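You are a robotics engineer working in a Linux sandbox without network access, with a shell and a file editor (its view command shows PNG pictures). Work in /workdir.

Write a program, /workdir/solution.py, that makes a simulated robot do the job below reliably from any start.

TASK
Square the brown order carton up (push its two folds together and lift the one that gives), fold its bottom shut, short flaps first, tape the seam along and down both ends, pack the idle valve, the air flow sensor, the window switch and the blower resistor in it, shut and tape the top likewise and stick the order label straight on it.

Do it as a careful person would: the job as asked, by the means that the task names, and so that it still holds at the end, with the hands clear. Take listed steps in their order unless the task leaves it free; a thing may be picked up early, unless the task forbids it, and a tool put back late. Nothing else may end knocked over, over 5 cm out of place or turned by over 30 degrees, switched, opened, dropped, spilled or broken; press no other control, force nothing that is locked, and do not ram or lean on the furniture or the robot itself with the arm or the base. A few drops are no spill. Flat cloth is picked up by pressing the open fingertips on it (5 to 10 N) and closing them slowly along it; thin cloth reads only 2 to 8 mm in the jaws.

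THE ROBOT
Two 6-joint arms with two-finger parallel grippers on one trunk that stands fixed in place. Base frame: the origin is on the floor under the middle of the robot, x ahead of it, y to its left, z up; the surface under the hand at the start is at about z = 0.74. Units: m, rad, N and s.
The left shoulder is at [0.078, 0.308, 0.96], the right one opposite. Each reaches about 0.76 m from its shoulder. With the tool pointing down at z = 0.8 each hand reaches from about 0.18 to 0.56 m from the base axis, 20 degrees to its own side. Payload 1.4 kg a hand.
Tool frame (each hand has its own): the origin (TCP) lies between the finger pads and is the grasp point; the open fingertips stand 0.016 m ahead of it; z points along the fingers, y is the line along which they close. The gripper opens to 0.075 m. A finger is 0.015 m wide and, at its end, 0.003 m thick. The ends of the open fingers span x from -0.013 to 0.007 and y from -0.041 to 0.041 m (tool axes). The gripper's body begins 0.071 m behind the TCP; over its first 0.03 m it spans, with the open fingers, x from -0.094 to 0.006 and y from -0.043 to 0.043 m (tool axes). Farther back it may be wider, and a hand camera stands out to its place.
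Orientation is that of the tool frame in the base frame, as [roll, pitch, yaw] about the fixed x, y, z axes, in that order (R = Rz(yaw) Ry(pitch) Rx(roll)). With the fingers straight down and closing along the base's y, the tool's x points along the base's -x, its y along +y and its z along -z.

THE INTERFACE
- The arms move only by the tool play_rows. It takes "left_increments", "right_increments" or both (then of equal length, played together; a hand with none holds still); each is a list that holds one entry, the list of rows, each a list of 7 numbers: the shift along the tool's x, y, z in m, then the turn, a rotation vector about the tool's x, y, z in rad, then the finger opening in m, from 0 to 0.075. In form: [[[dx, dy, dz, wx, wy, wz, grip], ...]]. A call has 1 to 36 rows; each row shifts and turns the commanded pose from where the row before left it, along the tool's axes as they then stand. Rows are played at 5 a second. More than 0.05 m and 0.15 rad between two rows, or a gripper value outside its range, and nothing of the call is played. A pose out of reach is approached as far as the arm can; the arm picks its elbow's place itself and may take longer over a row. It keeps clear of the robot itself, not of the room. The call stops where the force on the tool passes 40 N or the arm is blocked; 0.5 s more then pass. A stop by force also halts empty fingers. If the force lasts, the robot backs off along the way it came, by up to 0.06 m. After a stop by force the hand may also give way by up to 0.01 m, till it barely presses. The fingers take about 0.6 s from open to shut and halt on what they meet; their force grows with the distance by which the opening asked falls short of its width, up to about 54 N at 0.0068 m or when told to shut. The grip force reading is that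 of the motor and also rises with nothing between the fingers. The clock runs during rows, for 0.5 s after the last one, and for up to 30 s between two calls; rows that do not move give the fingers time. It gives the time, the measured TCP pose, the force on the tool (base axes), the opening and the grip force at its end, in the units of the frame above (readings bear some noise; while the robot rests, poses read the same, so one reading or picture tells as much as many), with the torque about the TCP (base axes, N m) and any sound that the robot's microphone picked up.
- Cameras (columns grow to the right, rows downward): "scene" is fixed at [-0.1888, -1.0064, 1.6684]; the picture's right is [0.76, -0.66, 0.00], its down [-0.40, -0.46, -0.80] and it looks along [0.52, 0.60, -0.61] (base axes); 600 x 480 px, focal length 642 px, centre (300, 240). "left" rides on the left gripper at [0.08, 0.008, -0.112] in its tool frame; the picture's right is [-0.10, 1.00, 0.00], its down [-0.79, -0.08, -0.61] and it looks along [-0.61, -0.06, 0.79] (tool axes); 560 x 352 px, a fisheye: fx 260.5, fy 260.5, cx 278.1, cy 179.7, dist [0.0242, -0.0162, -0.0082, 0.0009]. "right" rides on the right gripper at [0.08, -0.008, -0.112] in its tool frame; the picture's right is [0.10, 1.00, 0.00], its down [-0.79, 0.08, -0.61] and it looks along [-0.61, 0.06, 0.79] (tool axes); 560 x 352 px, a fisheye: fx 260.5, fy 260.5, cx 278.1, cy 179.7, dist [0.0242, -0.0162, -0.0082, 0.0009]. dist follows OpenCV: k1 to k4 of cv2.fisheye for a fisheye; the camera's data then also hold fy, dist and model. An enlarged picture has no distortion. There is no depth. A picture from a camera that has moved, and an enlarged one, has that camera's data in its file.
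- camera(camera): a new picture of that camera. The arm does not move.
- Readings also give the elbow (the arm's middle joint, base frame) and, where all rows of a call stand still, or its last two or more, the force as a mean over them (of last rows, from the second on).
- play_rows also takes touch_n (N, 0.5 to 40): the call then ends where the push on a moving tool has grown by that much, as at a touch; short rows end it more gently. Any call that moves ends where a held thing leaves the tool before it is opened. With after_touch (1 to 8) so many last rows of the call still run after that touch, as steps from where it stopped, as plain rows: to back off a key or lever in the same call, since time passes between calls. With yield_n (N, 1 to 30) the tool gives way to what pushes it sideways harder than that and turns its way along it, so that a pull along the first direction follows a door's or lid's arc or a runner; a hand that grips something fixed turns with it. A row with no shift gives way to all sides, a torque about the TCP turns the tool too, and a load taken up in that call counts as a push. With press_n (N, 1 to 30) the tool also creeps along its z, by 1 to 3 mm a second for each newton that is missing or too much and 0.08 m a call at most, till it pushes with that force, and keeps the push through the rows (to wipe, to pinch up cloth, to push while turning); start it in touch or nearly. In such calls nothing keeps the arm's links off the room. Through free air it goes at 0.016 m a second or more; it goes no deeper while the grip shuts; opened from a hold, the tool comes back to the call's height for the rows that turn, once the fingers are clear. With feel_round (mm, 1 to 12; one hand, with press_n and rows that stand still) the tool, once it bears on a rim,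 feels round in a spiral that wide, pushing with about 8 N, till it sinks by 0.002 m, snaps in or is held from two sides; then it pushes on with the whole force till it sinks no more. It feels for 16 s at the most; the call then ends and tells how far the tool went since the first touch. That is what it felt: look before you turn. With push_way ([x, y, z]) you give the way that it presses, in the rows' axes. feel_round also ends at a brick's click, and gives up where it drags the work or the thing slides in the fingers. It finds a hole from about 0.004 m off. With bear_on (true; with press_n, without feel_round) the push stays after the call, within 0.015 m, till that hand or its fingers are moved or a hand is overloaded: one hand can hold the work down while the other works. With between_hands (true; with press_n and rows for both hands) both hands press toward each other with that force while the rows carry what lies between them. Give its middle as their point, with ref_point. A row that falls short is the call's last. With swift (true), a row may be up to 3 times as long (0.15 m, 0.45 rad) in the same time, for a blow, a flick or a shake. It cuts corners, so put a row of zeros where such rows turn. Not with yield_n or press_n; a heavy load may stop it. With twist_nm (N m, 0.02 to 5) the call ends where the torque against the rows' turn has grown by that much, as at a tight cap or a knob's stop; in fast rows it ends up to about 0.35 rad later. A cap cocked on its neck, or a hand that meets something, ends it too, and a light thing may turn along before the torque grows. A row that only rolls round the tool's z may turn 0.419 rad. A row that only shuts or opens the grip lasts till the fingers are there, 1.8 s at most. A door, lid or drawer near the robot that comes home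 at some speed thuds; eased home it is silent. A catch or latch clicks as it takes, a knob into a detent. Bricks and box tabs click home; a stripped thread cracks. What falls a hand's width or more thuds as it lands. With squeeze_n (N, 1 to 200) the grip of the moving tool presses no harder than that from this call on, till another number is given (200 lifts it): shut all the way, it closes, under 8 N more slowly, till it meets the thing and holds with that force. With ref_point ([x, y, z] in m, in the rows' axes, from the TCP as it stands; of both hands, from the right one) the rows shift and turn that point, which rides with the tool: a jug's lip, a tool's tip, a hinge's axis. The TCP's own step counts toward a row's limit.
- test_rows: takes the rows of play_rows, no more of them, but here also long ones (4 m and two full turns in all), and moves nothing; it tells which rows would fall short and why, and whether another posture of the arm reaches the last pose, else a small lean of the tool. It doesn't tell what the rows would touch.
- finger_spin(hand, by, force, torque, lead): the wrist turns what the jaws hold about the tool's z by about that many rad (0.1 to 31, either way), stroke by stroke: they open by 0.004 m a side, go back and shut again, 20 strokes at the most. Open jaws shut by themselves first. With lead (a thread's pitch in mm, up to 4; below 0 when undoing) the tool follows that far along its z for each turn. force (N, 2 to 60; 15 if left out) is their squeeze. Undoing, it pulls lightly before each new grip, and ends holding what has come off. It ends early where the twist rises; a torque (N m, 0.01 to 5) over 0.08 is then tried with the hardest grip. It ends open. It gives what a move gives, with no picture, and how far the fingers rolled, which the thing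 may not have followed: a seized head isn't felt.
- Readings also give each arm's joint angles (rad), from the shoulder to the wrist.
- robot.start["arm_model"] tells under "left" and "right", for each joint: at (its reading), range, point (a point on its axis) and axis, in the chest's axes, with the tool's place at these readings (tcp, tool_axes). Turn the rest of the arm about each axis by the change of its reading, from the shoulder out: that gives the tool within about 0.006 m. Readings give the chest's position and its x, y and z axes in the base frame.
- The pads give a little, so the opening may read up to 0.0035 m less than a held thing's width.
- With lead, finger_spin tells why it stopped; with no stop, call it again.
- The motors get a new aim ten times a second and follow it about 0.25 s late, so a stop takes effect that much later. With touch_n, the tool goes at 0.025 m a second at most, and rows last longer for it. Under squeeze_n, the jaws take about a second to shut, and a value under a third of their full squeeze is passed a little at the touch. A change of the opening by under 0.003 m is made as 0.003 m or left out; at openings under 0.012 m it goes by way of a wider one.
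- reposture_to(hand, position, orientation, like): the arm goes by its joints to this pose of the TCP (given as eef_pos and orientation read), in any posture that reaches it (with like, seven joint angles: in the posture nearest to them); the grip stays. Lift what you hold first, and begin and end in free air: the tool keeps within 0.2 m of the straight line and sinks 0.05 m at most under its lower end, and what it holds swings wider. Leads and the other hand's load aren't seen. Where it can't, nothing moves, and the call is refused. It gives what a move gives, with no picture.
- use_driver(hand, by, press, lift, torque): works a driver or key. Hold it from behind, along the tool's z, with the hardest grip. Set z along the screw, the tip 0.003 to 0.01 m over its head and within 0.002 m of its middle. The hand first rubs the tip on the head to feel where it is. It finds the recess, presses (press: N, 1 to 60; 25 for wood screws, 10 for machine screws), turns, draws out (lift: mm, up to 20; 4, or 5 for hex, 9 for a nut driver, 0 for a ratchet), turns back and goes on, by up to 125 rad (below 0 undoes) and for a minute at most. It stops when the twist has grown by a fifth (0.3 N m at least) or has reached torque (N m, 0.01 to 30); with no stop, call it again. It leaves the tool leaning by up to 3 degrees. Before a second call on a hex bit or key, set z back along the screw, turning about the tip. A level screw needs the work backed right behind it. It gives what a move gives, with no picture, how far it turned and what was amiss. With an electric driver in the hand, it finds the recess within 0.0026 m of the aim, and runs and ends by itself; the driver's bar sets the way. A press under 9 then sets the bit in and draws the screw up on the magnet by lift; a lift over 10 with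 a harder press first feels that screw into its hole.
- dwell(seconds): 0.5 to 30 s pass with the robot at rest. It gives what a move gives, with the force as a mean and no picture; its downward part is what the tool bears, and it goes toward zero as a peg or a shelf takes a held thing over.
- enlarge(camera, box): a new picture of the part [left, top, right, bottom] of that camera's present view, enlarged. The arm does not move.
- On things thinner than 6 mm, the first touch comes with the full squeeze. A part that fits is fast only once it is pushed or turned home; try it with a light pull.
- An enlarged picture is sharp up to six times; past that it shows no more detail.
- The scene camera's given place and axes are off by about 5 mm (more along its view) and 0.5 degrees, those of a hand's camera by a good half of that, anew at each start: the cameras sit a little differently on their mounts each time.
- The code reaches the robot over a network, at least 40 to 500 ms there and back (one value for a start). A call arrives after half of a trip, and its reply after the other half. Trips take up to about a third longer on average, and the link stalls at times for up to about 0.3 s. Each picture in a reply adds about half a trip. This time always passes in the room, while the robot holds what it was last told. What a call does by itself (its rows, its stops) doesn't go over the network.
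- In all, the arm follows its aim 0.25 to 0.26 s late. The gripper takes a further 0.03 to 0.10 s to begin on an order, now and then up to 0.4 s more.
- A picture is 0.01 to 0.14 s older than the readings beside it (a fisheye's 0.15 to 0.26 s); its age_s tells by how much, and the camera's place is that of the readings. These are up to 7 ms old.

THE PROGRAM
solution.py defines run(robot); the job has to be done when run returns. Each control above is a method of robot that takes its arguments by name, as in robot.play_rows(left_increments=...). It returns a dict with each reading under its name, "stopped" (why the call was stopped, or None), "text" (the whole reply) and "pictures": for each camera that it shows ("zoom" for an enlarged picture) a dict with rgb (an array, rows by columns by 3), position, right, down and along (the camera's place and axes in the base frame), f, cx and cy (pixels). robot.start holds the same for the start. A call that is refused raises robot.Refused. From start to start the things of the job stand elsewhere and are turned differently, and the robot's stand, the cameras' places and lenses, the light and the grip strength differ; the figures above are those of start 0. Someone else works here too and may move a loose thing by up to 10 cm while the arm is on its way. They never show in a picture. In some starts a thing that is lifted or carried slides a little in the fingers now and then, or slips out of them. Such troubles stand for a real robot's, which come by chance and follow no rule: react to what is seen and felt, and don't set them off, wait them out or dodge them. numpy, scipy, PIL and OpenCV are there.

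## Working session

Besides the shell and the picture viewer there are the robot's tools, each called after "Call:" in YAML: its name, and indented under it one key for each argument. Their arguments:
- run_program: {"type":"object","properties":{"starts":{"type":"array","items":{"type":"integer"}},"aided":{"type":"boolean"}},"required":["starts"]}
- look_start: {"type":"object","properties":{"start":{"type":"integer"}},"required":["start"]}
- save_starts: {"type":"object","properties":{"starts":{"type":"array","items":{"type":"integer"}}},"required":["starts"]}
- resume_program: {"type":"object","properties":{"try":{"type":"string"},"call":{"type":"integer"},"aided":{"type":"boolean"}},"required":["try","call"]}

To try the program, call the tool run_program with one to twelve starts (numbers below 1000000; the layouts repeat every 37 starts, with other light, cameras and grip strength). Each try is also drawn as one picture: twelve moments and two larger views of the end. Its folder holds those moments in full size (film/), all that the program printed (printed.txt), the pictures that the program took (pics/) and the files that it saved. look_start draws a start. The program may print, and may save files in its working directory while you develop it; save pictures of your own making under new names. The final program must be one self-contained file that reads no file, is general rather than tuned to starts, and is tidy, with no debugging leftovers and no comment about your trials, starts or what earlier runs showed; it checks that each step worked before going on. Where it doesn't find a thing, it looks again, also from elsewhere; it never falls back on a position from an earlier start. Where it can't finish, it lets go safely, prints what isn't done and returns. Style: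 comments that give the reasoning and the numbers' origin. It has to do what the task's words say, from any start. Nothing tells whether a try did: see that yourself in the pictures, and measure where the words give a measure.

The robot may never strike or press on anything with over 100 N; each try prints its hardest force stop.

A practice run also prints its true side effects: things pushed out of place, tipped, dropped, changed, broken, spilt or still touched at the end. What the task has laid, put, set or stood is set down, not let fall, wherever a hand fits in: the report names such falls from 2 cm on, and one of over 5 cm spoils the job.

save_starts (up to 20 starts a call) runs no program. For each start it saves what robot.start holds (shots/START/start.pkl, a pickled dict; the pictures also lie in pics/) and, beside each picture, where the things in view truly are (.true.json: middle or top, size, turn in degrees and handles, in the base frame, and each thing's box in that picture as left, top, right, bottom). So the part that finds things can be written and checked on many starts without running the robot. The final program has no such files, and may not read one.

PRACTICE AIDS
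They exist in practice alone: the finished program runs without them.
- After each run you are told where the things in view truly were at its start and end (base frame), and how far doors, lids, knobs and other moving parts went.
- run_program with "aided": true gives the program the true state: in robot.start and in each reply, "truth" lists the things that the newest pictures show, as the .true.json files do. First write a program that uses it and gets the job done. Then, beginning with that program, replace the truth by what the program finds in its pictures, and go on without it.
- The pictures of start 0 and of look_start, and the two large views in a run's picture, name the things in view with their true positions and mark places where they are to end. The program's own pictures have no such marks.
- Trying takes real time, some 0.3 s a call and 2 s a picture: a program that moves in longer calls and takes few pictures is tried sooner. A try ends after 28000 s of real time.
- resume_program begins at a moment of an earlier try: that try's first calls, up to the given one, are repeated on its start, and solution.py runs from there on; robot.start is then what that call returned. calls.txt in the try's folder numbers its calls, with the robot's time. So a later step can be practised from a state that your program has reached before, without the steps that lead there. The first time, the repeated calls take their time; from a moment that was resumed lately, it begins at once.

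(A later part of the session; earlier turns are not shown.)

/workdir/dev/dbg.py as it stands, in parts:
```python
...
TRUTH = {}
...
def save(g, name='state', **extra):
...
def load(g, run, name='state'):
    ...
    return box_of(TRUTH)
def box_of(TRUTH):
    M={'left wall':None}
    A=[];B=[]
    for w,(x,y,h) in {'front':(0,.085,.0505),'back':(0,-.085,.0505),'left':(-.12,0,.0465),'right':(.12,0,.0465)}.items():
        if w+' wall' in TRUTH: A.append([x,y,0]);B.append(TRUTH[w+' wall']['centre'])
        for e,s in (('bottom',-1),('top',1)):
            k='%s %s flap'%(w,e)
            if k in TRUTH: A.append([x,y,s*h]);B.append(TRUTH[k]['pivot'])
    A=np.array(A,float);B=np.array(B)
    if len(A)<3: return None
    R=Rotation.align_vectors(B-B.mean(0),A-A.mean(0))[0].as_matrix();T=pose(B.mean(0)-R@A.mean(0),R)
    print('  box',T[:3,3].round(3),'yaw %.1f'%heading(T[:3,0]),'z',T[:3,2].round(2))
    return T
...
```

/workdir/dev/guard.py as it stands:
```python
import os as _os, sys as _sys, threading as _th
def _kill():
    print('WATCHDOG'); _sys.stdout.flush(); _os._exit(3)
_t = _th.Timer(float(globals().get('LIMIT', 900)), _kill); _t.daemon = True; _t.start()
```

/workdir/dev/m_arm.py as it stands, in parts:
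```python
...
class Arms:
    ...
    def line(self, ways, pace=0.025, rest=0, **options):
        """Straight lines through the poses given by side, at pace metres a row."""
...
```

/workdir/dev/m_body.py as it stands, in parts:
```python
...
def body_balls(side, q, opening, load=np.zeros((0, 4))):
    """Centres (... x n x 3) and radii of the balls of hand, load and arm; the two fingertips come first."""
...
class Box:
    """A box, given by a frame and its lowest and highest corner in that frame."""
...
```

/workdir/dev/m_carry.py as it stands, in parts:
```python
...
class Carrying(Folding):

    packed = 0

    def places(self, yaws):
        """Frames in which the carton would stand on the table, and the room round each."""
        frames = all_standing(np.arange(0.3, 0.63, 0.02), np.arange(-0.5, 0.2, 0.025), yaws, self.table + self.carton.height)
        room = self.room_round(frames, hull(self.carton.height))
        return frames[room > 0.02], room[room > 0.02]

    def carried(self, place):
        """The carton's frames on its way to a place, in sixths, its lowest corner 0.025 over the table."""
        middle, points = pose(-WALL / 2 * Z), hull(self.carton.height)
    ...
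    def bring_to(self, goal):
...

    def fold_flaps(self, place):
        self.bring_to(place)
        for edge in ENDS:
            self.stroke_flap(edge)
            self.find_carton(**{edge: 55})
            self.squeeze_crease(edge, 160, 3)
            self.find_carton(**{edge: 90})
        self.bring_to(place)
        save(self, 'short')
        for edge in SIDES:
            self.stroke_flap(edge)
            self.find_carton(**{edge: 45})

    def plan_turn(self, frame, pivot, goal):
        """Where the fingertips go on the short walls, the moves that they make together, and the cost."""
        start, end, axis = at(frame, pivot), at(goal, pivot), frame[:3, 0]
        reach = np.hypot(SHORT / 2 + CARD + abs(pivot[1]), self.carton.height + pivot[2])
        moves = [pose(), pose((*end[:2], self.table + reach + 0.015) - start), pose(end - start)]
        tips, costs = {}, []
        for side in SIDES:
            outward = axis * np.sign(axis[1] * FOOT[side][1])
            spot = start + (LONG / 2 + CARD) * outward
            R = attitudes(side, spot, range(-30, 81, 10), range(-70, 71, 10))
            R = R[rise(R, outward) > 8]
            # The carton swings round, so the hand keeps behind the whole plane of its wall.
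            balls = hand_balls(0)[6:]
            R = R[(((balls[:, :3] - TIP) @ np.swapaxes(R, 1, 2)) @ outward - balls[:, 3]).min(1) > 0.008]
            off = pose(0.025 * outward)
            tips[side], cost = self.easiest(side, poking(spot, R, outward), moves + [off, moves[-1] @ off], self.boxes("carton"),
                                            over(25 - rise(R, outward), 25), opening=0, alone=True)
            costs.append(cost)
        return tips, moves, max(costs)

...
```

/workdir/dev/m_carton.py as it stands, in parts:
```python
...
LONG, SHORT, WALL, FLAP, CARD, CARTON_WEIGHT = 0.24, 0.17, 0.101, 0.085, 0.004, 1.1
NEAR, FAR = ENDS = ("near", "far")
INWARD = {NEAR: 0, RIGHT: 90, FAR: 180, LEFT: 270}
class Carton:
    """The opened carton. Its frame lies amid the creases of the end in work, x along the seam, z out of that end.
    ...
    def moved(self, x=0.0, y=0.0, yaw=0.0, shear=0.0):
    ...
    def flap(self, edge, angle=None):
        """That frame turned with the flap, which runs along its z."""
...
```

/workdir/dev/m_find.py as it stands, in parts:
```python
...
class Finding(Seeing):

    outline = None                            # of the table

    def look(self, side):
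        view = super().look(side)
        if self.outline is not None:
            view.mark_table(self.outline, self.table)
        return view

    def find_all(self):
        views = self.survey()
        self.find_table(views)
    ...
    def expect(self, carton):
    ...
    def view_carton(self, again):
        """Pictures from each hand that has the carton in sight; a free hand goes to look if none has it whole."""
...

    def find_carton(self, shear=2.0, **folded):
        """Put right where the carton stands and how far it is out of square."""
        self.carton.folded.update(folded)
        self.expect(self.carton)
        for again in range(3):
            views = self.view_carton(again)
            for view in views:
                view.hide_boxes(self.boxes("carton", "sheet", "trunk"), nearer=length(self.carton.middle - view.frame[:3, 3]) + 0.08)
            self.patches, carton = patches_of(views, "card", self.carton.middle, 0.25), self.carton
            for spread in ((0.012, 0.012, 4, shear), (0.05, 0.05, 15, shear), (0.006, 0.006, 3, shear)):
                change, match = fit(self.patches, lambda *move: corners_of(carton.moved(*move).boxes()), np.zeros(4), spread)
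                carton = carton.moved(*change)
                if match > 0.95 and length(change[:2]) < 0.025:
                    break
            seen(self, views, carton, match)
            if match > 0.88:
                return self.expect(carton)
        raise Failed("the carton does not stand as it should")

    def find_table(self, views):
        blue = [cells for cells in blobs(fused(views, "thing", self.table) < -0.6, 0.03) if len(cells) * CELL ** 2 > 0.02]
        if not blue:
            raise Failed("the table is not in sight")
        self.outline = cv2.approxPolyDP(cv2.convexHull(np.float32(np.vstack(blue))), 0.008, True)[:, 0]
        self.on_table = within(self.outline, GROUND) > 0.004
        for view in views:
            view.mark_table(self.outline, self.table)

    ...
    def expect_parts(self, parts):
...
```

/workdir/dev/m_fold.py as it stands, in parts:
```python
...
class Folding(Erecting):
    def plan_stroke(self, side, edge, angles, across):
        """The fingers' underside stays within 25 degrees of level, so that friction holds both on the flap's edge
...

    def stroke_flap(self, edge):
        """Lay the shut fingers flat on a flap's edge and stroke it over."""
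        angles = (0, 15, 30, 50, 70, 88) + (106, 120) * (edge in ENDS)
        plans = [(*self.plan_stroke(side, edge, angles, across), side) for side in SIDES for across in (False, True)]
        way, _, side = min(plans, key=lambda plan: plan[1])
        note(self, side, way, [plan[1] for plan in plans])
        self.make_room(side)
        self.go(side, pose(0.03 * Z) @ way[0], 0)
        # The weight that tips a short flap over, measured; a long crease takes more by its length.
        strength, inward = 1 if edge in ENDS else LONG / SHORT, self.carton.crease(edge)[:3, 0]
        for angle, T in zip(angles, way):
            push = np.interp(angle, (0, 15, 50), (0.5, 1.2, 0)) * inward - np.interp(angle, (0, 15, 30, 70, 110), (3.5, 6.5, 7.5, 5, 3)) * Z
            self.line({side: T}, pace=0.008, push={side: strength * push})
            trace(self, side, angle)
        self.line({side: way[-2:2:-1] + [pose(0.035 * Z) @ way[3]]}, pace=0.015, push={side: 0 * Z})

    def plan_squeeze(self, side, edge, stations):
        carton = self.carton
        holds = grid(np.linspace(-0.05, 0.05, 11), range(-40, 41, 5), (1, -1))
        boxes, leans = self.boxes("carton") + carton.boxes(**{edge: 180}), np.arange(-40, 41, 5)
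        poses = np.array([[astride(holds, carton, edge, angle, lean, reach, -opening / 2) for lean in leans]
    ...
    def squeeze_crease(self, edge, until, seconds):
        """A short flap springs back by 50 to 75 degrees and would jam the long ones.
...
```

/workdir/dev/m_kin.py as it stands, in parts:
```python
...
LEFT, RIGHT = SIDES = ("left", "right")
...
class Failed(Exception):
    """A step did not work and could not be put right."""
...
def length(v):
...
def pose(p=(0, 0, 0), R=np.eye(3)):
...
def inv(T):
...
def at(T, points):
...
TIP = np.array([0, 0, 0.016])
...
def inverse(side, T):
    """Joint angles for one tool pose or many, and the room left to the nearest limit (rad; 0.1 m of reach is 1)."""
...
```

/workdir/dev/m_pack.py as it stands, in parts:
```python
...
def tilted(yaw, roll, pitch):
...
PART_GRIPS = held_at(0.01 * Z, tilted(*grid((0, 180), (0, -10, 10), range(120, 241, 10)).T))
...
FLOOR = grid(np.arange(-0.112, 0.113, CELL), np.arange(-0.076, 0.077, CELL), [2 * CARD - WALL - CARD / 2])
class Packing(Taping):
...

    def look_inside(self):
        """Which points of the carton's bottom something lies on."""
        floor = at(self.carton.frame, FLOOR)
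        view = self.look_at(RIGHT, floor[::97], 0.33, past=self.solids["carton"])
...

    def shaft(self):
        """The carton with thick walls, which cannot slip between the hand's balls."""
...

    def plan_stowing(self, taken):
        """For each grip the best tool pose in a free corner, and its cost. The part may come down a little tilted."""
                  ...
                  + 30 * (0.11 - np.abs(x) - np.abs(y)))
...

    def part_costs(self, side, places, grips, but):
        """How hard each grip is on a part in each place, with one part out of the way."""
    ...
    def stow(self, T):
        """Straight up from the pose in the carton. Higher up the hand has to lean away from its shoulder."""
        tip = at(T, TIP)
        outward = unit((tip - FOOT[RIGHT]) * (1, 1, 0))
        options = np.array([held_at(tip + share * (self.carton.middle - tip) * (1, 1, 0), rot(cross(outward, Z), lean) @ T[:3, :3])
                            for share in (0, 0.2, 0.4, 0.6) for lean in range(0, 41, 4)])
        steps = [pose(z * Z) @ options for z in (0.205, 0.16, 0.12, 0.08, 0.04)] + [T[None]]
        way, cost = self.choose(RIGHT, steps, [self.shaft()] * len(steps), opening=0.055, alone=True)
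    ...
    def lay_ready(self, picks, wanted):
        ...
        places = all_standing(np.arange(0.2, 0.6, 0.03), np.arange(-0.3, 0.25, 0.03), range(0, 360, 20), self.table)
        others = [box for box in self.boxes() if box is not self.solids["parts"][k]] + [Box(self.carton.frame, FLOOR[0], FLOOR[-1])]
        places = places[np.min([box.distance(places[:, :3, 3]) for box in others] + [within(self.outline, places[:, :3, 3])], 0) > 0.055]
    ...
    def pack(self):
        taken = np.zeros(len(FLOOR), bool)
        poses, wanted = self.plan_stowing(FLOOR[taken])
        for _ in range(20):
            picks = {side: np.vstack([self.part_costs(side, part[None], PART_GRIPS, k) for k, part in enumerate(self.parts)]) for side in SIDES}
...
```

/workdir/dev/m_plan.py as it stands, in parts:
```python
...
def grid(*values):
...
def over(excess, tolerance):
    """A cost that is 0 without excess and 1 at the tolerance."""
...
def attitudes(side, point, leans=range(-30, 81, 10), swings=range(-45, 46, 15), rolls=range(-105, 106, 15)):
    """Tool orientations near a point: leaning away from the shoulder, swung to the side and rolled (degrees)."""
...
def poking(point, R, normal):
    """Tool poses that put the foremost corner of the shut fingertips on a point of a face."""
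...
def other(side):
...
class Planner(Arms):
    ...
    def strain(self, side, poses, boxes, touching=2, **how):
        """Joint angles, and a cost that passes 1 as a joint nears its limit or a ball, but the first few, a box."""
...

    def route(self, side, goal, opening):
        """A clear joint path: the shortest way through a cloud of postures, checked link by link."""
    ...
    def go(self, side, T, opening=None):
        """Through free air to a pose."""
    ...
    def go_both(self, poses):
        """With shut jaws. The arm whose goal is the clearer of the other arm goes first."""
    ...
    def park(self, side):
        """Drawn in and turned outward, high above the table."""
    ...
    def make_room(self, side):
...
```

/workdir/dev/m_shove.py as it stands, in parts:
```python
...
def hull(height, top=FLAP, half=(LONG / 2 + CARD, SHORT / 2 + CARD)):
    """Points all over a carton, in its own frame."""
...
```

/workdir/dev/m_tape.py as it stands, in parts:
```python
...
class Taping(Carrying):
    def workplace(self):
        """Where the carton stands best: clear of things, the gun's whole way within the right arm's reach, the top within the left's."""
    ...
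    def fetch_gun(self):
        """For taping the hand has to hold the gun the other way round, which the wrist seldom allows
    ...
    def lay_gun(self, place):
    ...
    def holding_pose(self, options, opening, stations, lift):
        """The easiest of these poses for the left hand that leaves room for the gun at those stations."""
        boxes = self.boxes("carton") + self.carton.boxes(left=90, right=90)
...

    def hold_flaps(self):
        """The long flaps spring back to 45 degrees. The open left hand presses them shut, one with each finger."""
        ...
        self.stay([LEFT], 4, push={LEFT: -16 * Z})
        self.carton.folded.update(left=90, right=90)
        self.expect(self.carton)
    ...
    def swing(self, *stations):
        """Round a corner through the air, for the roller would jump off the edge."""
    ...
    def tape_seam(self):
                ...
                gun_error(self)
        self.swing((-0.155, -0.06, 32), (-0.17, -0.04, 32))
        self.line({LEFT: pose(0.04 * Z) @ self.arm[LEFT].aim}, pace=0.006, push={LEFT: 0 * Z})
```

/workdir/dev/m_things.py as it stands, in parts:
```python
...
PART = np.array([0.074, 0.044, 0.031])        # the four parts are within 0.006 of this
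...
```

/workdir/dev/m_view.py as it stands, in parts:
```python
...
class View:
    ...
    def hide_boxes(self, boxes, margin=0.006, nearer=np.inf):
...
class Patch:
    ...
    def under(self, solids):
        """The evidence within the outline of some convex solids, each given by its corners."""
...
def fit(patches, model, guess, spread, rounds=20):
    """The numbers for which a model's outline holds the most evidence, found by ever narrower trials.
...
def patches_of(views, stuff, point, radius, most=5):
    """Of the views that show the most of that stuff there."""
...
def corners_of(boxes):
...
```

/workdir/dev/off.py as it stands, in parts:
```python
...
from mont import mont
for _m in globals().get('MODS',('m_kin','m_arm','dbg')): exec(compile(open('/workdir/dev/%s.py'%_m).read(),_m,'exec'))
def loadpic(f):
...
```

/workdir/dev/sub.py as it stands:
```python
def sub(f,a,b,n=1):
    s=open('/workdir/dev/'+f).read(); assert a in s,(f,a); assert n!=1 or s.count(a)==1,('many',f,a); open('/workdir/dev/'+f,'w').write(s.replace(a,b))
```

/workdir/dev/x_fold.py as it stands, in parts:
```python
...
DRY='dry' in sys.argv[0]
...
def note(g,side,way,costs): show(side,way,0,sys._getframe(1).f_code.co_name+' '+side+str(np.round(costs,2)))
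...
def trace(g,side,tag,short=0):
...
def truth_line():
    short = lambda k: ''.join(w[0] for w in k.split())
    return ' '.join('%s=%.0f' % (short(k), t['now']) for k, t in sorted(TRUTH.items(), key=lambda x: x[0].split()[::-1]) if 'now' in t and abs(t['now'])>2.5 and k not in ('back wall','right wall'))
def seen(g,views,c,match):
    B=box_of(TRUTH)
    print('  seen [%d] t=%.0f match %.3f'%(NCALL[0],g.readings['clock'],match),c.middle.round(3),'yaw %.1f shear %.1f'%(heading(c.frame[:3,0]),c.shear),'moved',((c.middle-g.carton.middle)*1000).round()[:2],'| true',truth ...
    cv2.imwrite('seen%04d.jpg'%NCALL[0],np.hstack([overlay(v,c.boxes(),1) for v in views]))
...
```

```bash
cd /workdir && python3 - <<'P'
exec(open('/workdir/dev/sub.py').read())
# ---- planner: a pose beside the other arm's way
sub('m_plan.py','''    def route(self''','''    def beside(self, side, options, lift, boxes, opening, way):
        """The easiest of these poses, reached from that high above, that leaves room for the other arm on its way."""
        mate = self.arm[other(side)]
        q, cost = self.strain(side, options, boxes, touching=4, opening=opening, alone=True)
        cost += self.strain(side, pose(lift * Z) @ options, boxes, touching=4, opening=opening, alone=True)[1]
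        balls, sizes = body_balls(mate.side, inverse(mate.side, np.array(way))[0], 0.022, mate.load)
        good = np.argsort(cost)[:500]
        centres, radii = body_balls(side, q[good], opening)
        free = (cdist(centres.reshape(-1, 3), balls.reshape(-1, 3)) - np.tile(sizes, len(balls))).min(1).reshape(len(good), -1) - radii
        cost = cost[good] + (np.maximum(0.04 - free.min(1), 0) / 0.025) ** 3 + (1 + options[good, 2, 2])
        note(self, side, [options[good[cost.argmin()]]], [cost.min(), 1000 + 1000 * free.min(1)[cost.argmin()]])
        return options[good[cost.argmin()]]

    def route(self''')
s=open('dev/m_tape.py').read(); i=s.index('        """The easiest of these poses for the left'); j=s.index('    def hold_flaps')
s=s[:i]+'''        boxes = self.boxes("carton") + self.carton.boxes(left=90, right=90, near=90, far=90)
        return self.beside(LEFT, options, lift, boxes, opening, [*map(self.rolling, stations)])

'''+s[j:]; s=s.replace('self.carton.folded.update(left=90, right=90)','self.carton.folded = dict.fromkeys(INWARD, 90)'); open('dev/m_tape.py','w').write(s)
# ---- fold
s=open('dev/m_fold.py').read(); i=s.index('    def stroke_flap'); j=s.index('        # The weight that tips')
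s=s[:i]+'''    def hold_near_flap(self, way):
        """The left hand keeps it level from beyond the carton's end, clear of the right flap and of the hand that folds that."""
        spots = at(self.carton.flap(NEAR, 98), grid([0], (0.02, 0.03, 0.04), (0.045, 0.06)))
        options = np.concatenate([poking(spot, attitudes(LEFT, spot, range(20, 66, 5), rolls=range(-45, 46, 15)), Z) for spot in spots])
        boxes = self.boxes("carton") + [box for angle in (0, 30, 60, 90) for box in self.carton.boxes(near=180, right=angle)]
        T = self.beside(LEFT, options, 0.06, boxes, 0, way)
        self.go_both({LEFT: pose(0.06 * Z) @ T, RIGHT: pose(0.03 * Z) @ way[0]})
        self.line({LEFT: T}, pace=0.01, push={LEFT: -4 * Z})
        trace(self, LEFT, 'hold')

    def stroke_flap(self, edge, hold=False):
        """Lay the shut fingers flat on a flap's edge and stroke it over."""
        angles = (0, 15, 30, 50, 70, 88) + (106, 120) * (edge in ENDS)
        plans = [(*self.plan_stroke(side, edge, angles, across), side) for side in SIDES[hold:] for across in (False, True)]
        way, _, side = min(plans, key=lambda plan: plan[1])
        note(self, side, way, [plan[1] for plan in plans])
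        if hold:
            self.hold_near_flap(way)
        else:
            self.make_room(side)
            self.go(side, pose(0.03 * Z) @ way[0], 0)
'''+s[j:]
s=s.replace('''        for angle, T in zip(angles, way):''','''        for k, (angle, T) in enumerate(zip(angles, way)):''')
s=s.replace('''            trace(self, side, angle)
        self.line({side: way[-2:2:-1] + [pose(0.035 * Z) @ way[3]]}, pace=0.015, push={side: 0 * Z})
''','''            trace(self, side, angle)
            if self.arm[side].tip[2] > at(T, TIP)[2] + 0.025:         # the flap does not give
                break
        self.line({side: way[k:2:-1] + [pose(0.05 * Z) @ way[min(k, 3)]]}, pace=0.015, push={side: 0 * Z})
        if hold:
            self.line({LEFT: pose(0.06 * Z) @ self.arm[LEFT].aim}, pace=0.015, push={LEFT: 0 * Z})
''')
open('dev/m_fold.py','w').write(s)
s=open('dev/m_carry.py').read(); i=s.index('    def fold_flaps'); j=s.index('    def plan_turn')
s=s[:i]+'''    def fold_flaps(self, place):
        """Once one long flap is down, it holds both short ones."""
        for attempt in range(3):
            self.bring_to(place)
            for edge in ENDS:
                self.stroke_flap(edge)
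                self.find_carton(**{edge: 60})
            self.squeeze_crease(FAR, 160, 4 + 8 * attempt)
            self.find_carton(far=90)
            self.bring_to(place)
            save(self, 'short%d' % self.packed)
            self.stroke_flap(RIGHT, hold=True)
            if self.find_folded(RIGHT):
                break
        else:
            raise Failed("the first long flap does not fold")
        for _ in range(3):
            self.stroke_flap(LEFT)
            if self.find_folded(LEFT):
                return
        raise Failed("the second long flap does not fold")

'''+s[j:]
open('dev/m_carry.py','w').write(s)
# ---- perception with rival guesses
s=open('dev/m_find.py').read(); i=s.index('    def find_carton'); j=s.index('    def find_table')
s=s[:i]+'''    def fit_carton(self, patches, carton, shear):
        for spread in ((0.012, 0.012, 4, shear), (0.05, 0.05, 15, shear), (0.006, 0.006, 3, shear)):
            change, match = fit(patches, lambda *move: corners_of(carton.moved(*move).boxes()), np.zeros(4), spread)
            carton = carton.moved(*change)
            if match > 0.95 and length(change[:2]) < 0.025:
                break
        return sum(patch.under(corners_of(carton.boxes())).sum() for patch in patches), match, carton

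    def find_carton(self, rivals=(), **folded):
        """Put right where the carton stands and, till it is taped, how far it is out of square. Rivals are other ways it may be."""
        self.carton.folded.update(folded)
        self.solids["carton"] = [box for carton in (self.carton, *rivals) for box in carton.boxes()]
        for again in range(3):
            views = self.view_carton(again)
            for view in views:
                view.hide_boxes(self.boxes("carton", "sheet", "trunk"), nearer=length(self.carton.middle - view.frame[:3, 3]) + 0.08)
            patches = patches_of(views, "card", self.carton.middle, 0.25)
            fits = [self.fit_carton(patches, carton, 0 if self.taped else 1.5) for carton in (self.carton, *rivals)]
            _, match, carton = max(fits, key=lambda fitted: fitted[0])
            seen(self, views, carton, match); rivals and print('  rivals', [round(f[0]) for f in fits])
            if match > 0.88:
                return self.expect(carton)
        raise Failed("the carton does not stand as it should")

    def find_folded(self, edge):
        """Whether a long flap has gone over; it then springs back to about 45 degrees."""
        self.find_carton([self.carton.moved()], **{edge: 45})
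        return self.carton.folded[edge] > 0

'''+s[j:]
s=s.replace('''    outline = None                            # of the table
''','''    outline = None                            # of the table
    taped = packed = 0                        # how many seams and parts
''')
open('dev/m_find.py','w').write(s)
sub('m_carry.py','''
    packed = 0
''','')
import re
for f in ('m_carry','m_pack'):
    s=open('dev/%s.py'%f).read(); open('dev/%s.py'%f,'w').write(re.sub(r'find_carton\([0-9.]+\)','find_carton()',s))
sub('m_tape.py','''        self.swing((-0.155''','''        self.taped += 1
        self.swing((-0.155''')
# ---- packing lanes
s=open('dev/m_pack.py').read()
i=s.index('    def look_inside'); j=s.index('    def shaft'); s=s[:i]+s[j:]
s=re.sub(r'FLOOR = grid.*\n','''BOTTOM = 2 * CARD - WALL - CARD / 2           # its inside, in the carton's frame
# Two rows of two: where along the carton they may go, and how far they are slid there. The second row
# shoves the first up to the near end, which leaves the far flap room to be creased right down.
ROWS = [((-0.066, -0.052), 0), ((0.008,), 0.026)]
''',s)
i=s.index('    def plan_stowing'); j=s.index('    def part_costs')
s=s[:i]+'''    def plan_stowing(self, lanes):
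        """For each grip the best tool pose in the next row, and its cost. The part may come down a little tilted."""
        along, slide = ROWS[self.packed // 2]
        x, y, yaw, roll, pitch = grid(along, lanes, (-12, 0, 12), (-9, 0, 9), range(-10, 11, 5)).T
        height = BOTTOM + 0.003 + np.radians(np.abs(np.c_[pitch, roll])) @ PART[:2] / 2
        poses = self.carton.frame @ pose(np.c_[x, y, height], tilted(yaw, roll, pitch)) @ PART_GRIPS[:, None]
        liking = (yaw / 20) ** 2 + (roll / 20) ** 2 + (pitch / 20) ** 2 + 30 * (0.044 - np.abs(y))
        costs = np.max([[self.strain(RIGHT, pose(back * self.carton.frame[:3, 0]) @ options, self.shaft(), opening=0.055, alone=True)[1]
                         for options in poses] for back in {0, slide}], 0) + liking
        return poses[np.arange(len(poses)), costs.argmin(1)], costs.min(1)

'''+s[j:]
s=s.replace('''        tip = at(T, TIP)
''','''        down = pose(ROWS[self.packed // 2][1] * self.carton.frame[:3, 0]) @ T
        tip = at(down, TIP)
''').replace('+ [T[None]]','+ [down[None], T[None]]')
s=s.replace('[Box(self.carton.frame, FLOOR[0], FLOOR[-1])]','[Box(self.carton.frame, *hull(WALL)[[0, -1]])]')
s=s.replace('''        taken = np.zeros(len(FLOOR), bool)
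        poses, wanted = self.plan_stowing(FLOOR[taken])
''','''        lanes = np.array([-0.034, -0.024, 0.034, 0.044])
        poses, wanted = self.plan_stowing(lanes)
''')
s=re.sub(r'            taken \|=.*\n','''            free = (lanes * at(inv(self.carton.frame) @ poses[grip], TIP)[1] < 0) | (self.packed == 2)
''',s).replace('self.plan_stowing(FLOOR[taken])','self.plan_stowing(lanes[free])')
open('dev/m_pack.py','w').write(s)
s=open('dev/x_fold.py').read().replace("abs(t['now'])>2.5 and k not in ('back wall','right wall'))\ndef seen(","abs(t['now'])>2.5 and k not in ('back wall','right wall') and not ('bottom' in k and abs(t['now']-90)<1.5))\ndef seen(")
s=s.replace("    B=box_of(TRUTH)\n","    B=box_of(TRUTH,0)\n"); open('dev/x_fold.py','w').write(s)
sub('dbg.py','def box_of(TRUTH):','def box_of(TRUTH,show=1):'); sub('dbg.py',"    print('  box',","    show and print('  box',")
P
cat > tmp/run.py <<'P'
def run(robot):
    global TRACE
    TRACE=not DRY
    g=Packing(robot)
    try:
        if DRY:
            g.find_all(); g.expect(Carton(pose((.45,-.2,g.table+.103)),.103)); g.park(LEFT); g.park(RIGHT); g.expect(Carton(g.workplace(),.103))
        else:
            load(g,RUN,'placed'); g.expect_parts([pose((*b.frame[:2,3],g.table),b.frame[:3,:3]) for b in g.solids['parts']]); g.taped=1; g.carton.shear=0
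        place=g.carton.frame
        g.pack(); save(g,'packed')
        g.fold_flaps(place); save(g,'long')
        g.fetch_gun(); save(g,'gun'); g.tape_seam(); g.lay_gun(g.gun); g.find_carton(); save(g,'taped')
    except Failed as e:
        if DRY: raise
        print('FAILED',e)
RUN='067_start1'; LIMIT=1500
P
dev/mk.sh $(cat dev/mods) < tmp/run.py && timeout 550 python3 dev/dry.py 1 7 12 16 -v
```

```text
1: workplR 1.0, packR 5.0, stowR 3.2, lay_reL 2.9, packR 4.6, stowR 2.0, packR 6.2, stowR 3.6, lay_reL 3.0, packR 4.8, stowR 3.7, [packed], strokeL 0.1, strokeR 1.3, squeezR 3.3, [short4], strokeR 0.0, besideL 0.8, strokeL 3.4, [long], fetch_R 0.1, shift_R 0.1, [gun], besideL 0.2, [held], besideL 0.6, [corner], [down], [taped] => ok (sim 582 cpu 28)
7: workplR 7.2, packR 6.1, stowR 4.4, packR 8.2, stowR 6.5, lay_reR 3.2, packR 5.3, stowR 4.0, lay_reL 4.9, packR 5.4, stowR 2.9, [packed], strokeR 0.1, strokeR 1.3, squeezR 3.6, [short4], strokeR 0.1, besideL 0.9, strokeR 5.9, [long], fetch_R 2.3, shift_R 8.6, [gun], besideL 0.5, [held], besideL 5.4, [corner], [down], [taped] => ok (sim 509 cpu 23)
12: workplR 0.0, lay_reL 2.0, packR 5.6, stowR 3.9, lay_reL 2.9, packR 7.5, stowR 5.2, lay_reL 2.9, packR 5.0, stowR 2.5, lay_reL 6.9, packR 5.0, stowR 3.6, [packed], strokeR 0.1, strokeR 1.3, squeezR 4.6, [short4], strokeR 0.0, besideL 0.7, strokeL 0.2, [long], fetch_R 0.3, shift_R 0.0, [gun], besideL 0.2, [held], besideL 0.2, [corner], [down], [taped] => ok (sim 587 cpu 31)
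16: workplR 4.3, packR 4.3, stowR 1.9, packR 4.3, stowR 2.7, packR 5.6, stowR 2.8, lay_reR 2.1, packR 4.9, stowR 3.6, [packed], strokeL 0.2, strokeR 1.3, squeezR 3.2, [short4], strokeR 0.1, besideL 1.0, strokeR 4.4, [long], fetch_R 0.2, shift_R 0.4, [gun], besideL 0.3, [held], besideL 1.5, [corner], [down] => FAILED the right arm finds no clear way in lay_gun>go>route (sim 521 cpu 29)
```

```bash
cd /workdir && cat tmp/run.py && wc -l dev/m_*.py dev/dbg.py dev/x_fold.py && cat dev/mk.sh && ls runs | tail -5
```

```text
def run(robot):
    global TRACE
    TRACE=not DRY
    g=Packing(robot)
    try:
        if DRY:
            g.find_all(); g.expect(Carton(pose((.45,-.2,g.table+.103)),.103)); g.park(LEFT); g.park(RIGHT); g.expect(Carton(g.workplace(),.103))
        else:
            load(g,RUN,'placed'); g.expect_parts([pose((*b.frame[:2,3],g.table),b.frame[:3,:3]) for b in g.solids['parts']]); g.taped=1; g.carton.shear=0
        place=g.carton.frame
        g.pack(); save(g,'packed')
        g.fold_flaps(place); save(g,'long')
        g.fetch_gun(); save(g,'gun'); g.tape_seam(); g.lay_gun(g.gun); g.find_carton(); save(g,'taped')
    except Failed as e:
        if DRY: raise
        print('FAILED',e)
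RUN='067_start1'; LIMIT=1500
   168 dev/m_arm.py
    66 dev/m_body.py
   171 dev/m_carry.py
    44 dev/m_carton.py
   102 dev/m_erect.py
   117 dev/m_eyes.py
   200 dev/m_find.py
   115 dev/m_fold.py
   177 dev/m_kin.py
   129 dev/m_pack.py
   179 dev/m_plan.py
    77 dev/m_shove.py
   171 dev/m_tape.py
    42 dev/m_things.py
   133 dev/m_view.py
    93 dev/dbg.py
    41 dev/x_fold.py
  2025 total
#!/bin/bash
# usage: mk.sh mod1 mod2 ... (stdin = experiment)
cd /workdir; (for m in "$@"; do cat dev/$m.py; echo; done; cat; cat dev/guard.py) > solution.py; python3 -m py_compile solution.py
068_start1
069_start1
070_start1
071_start1
072_start1
```

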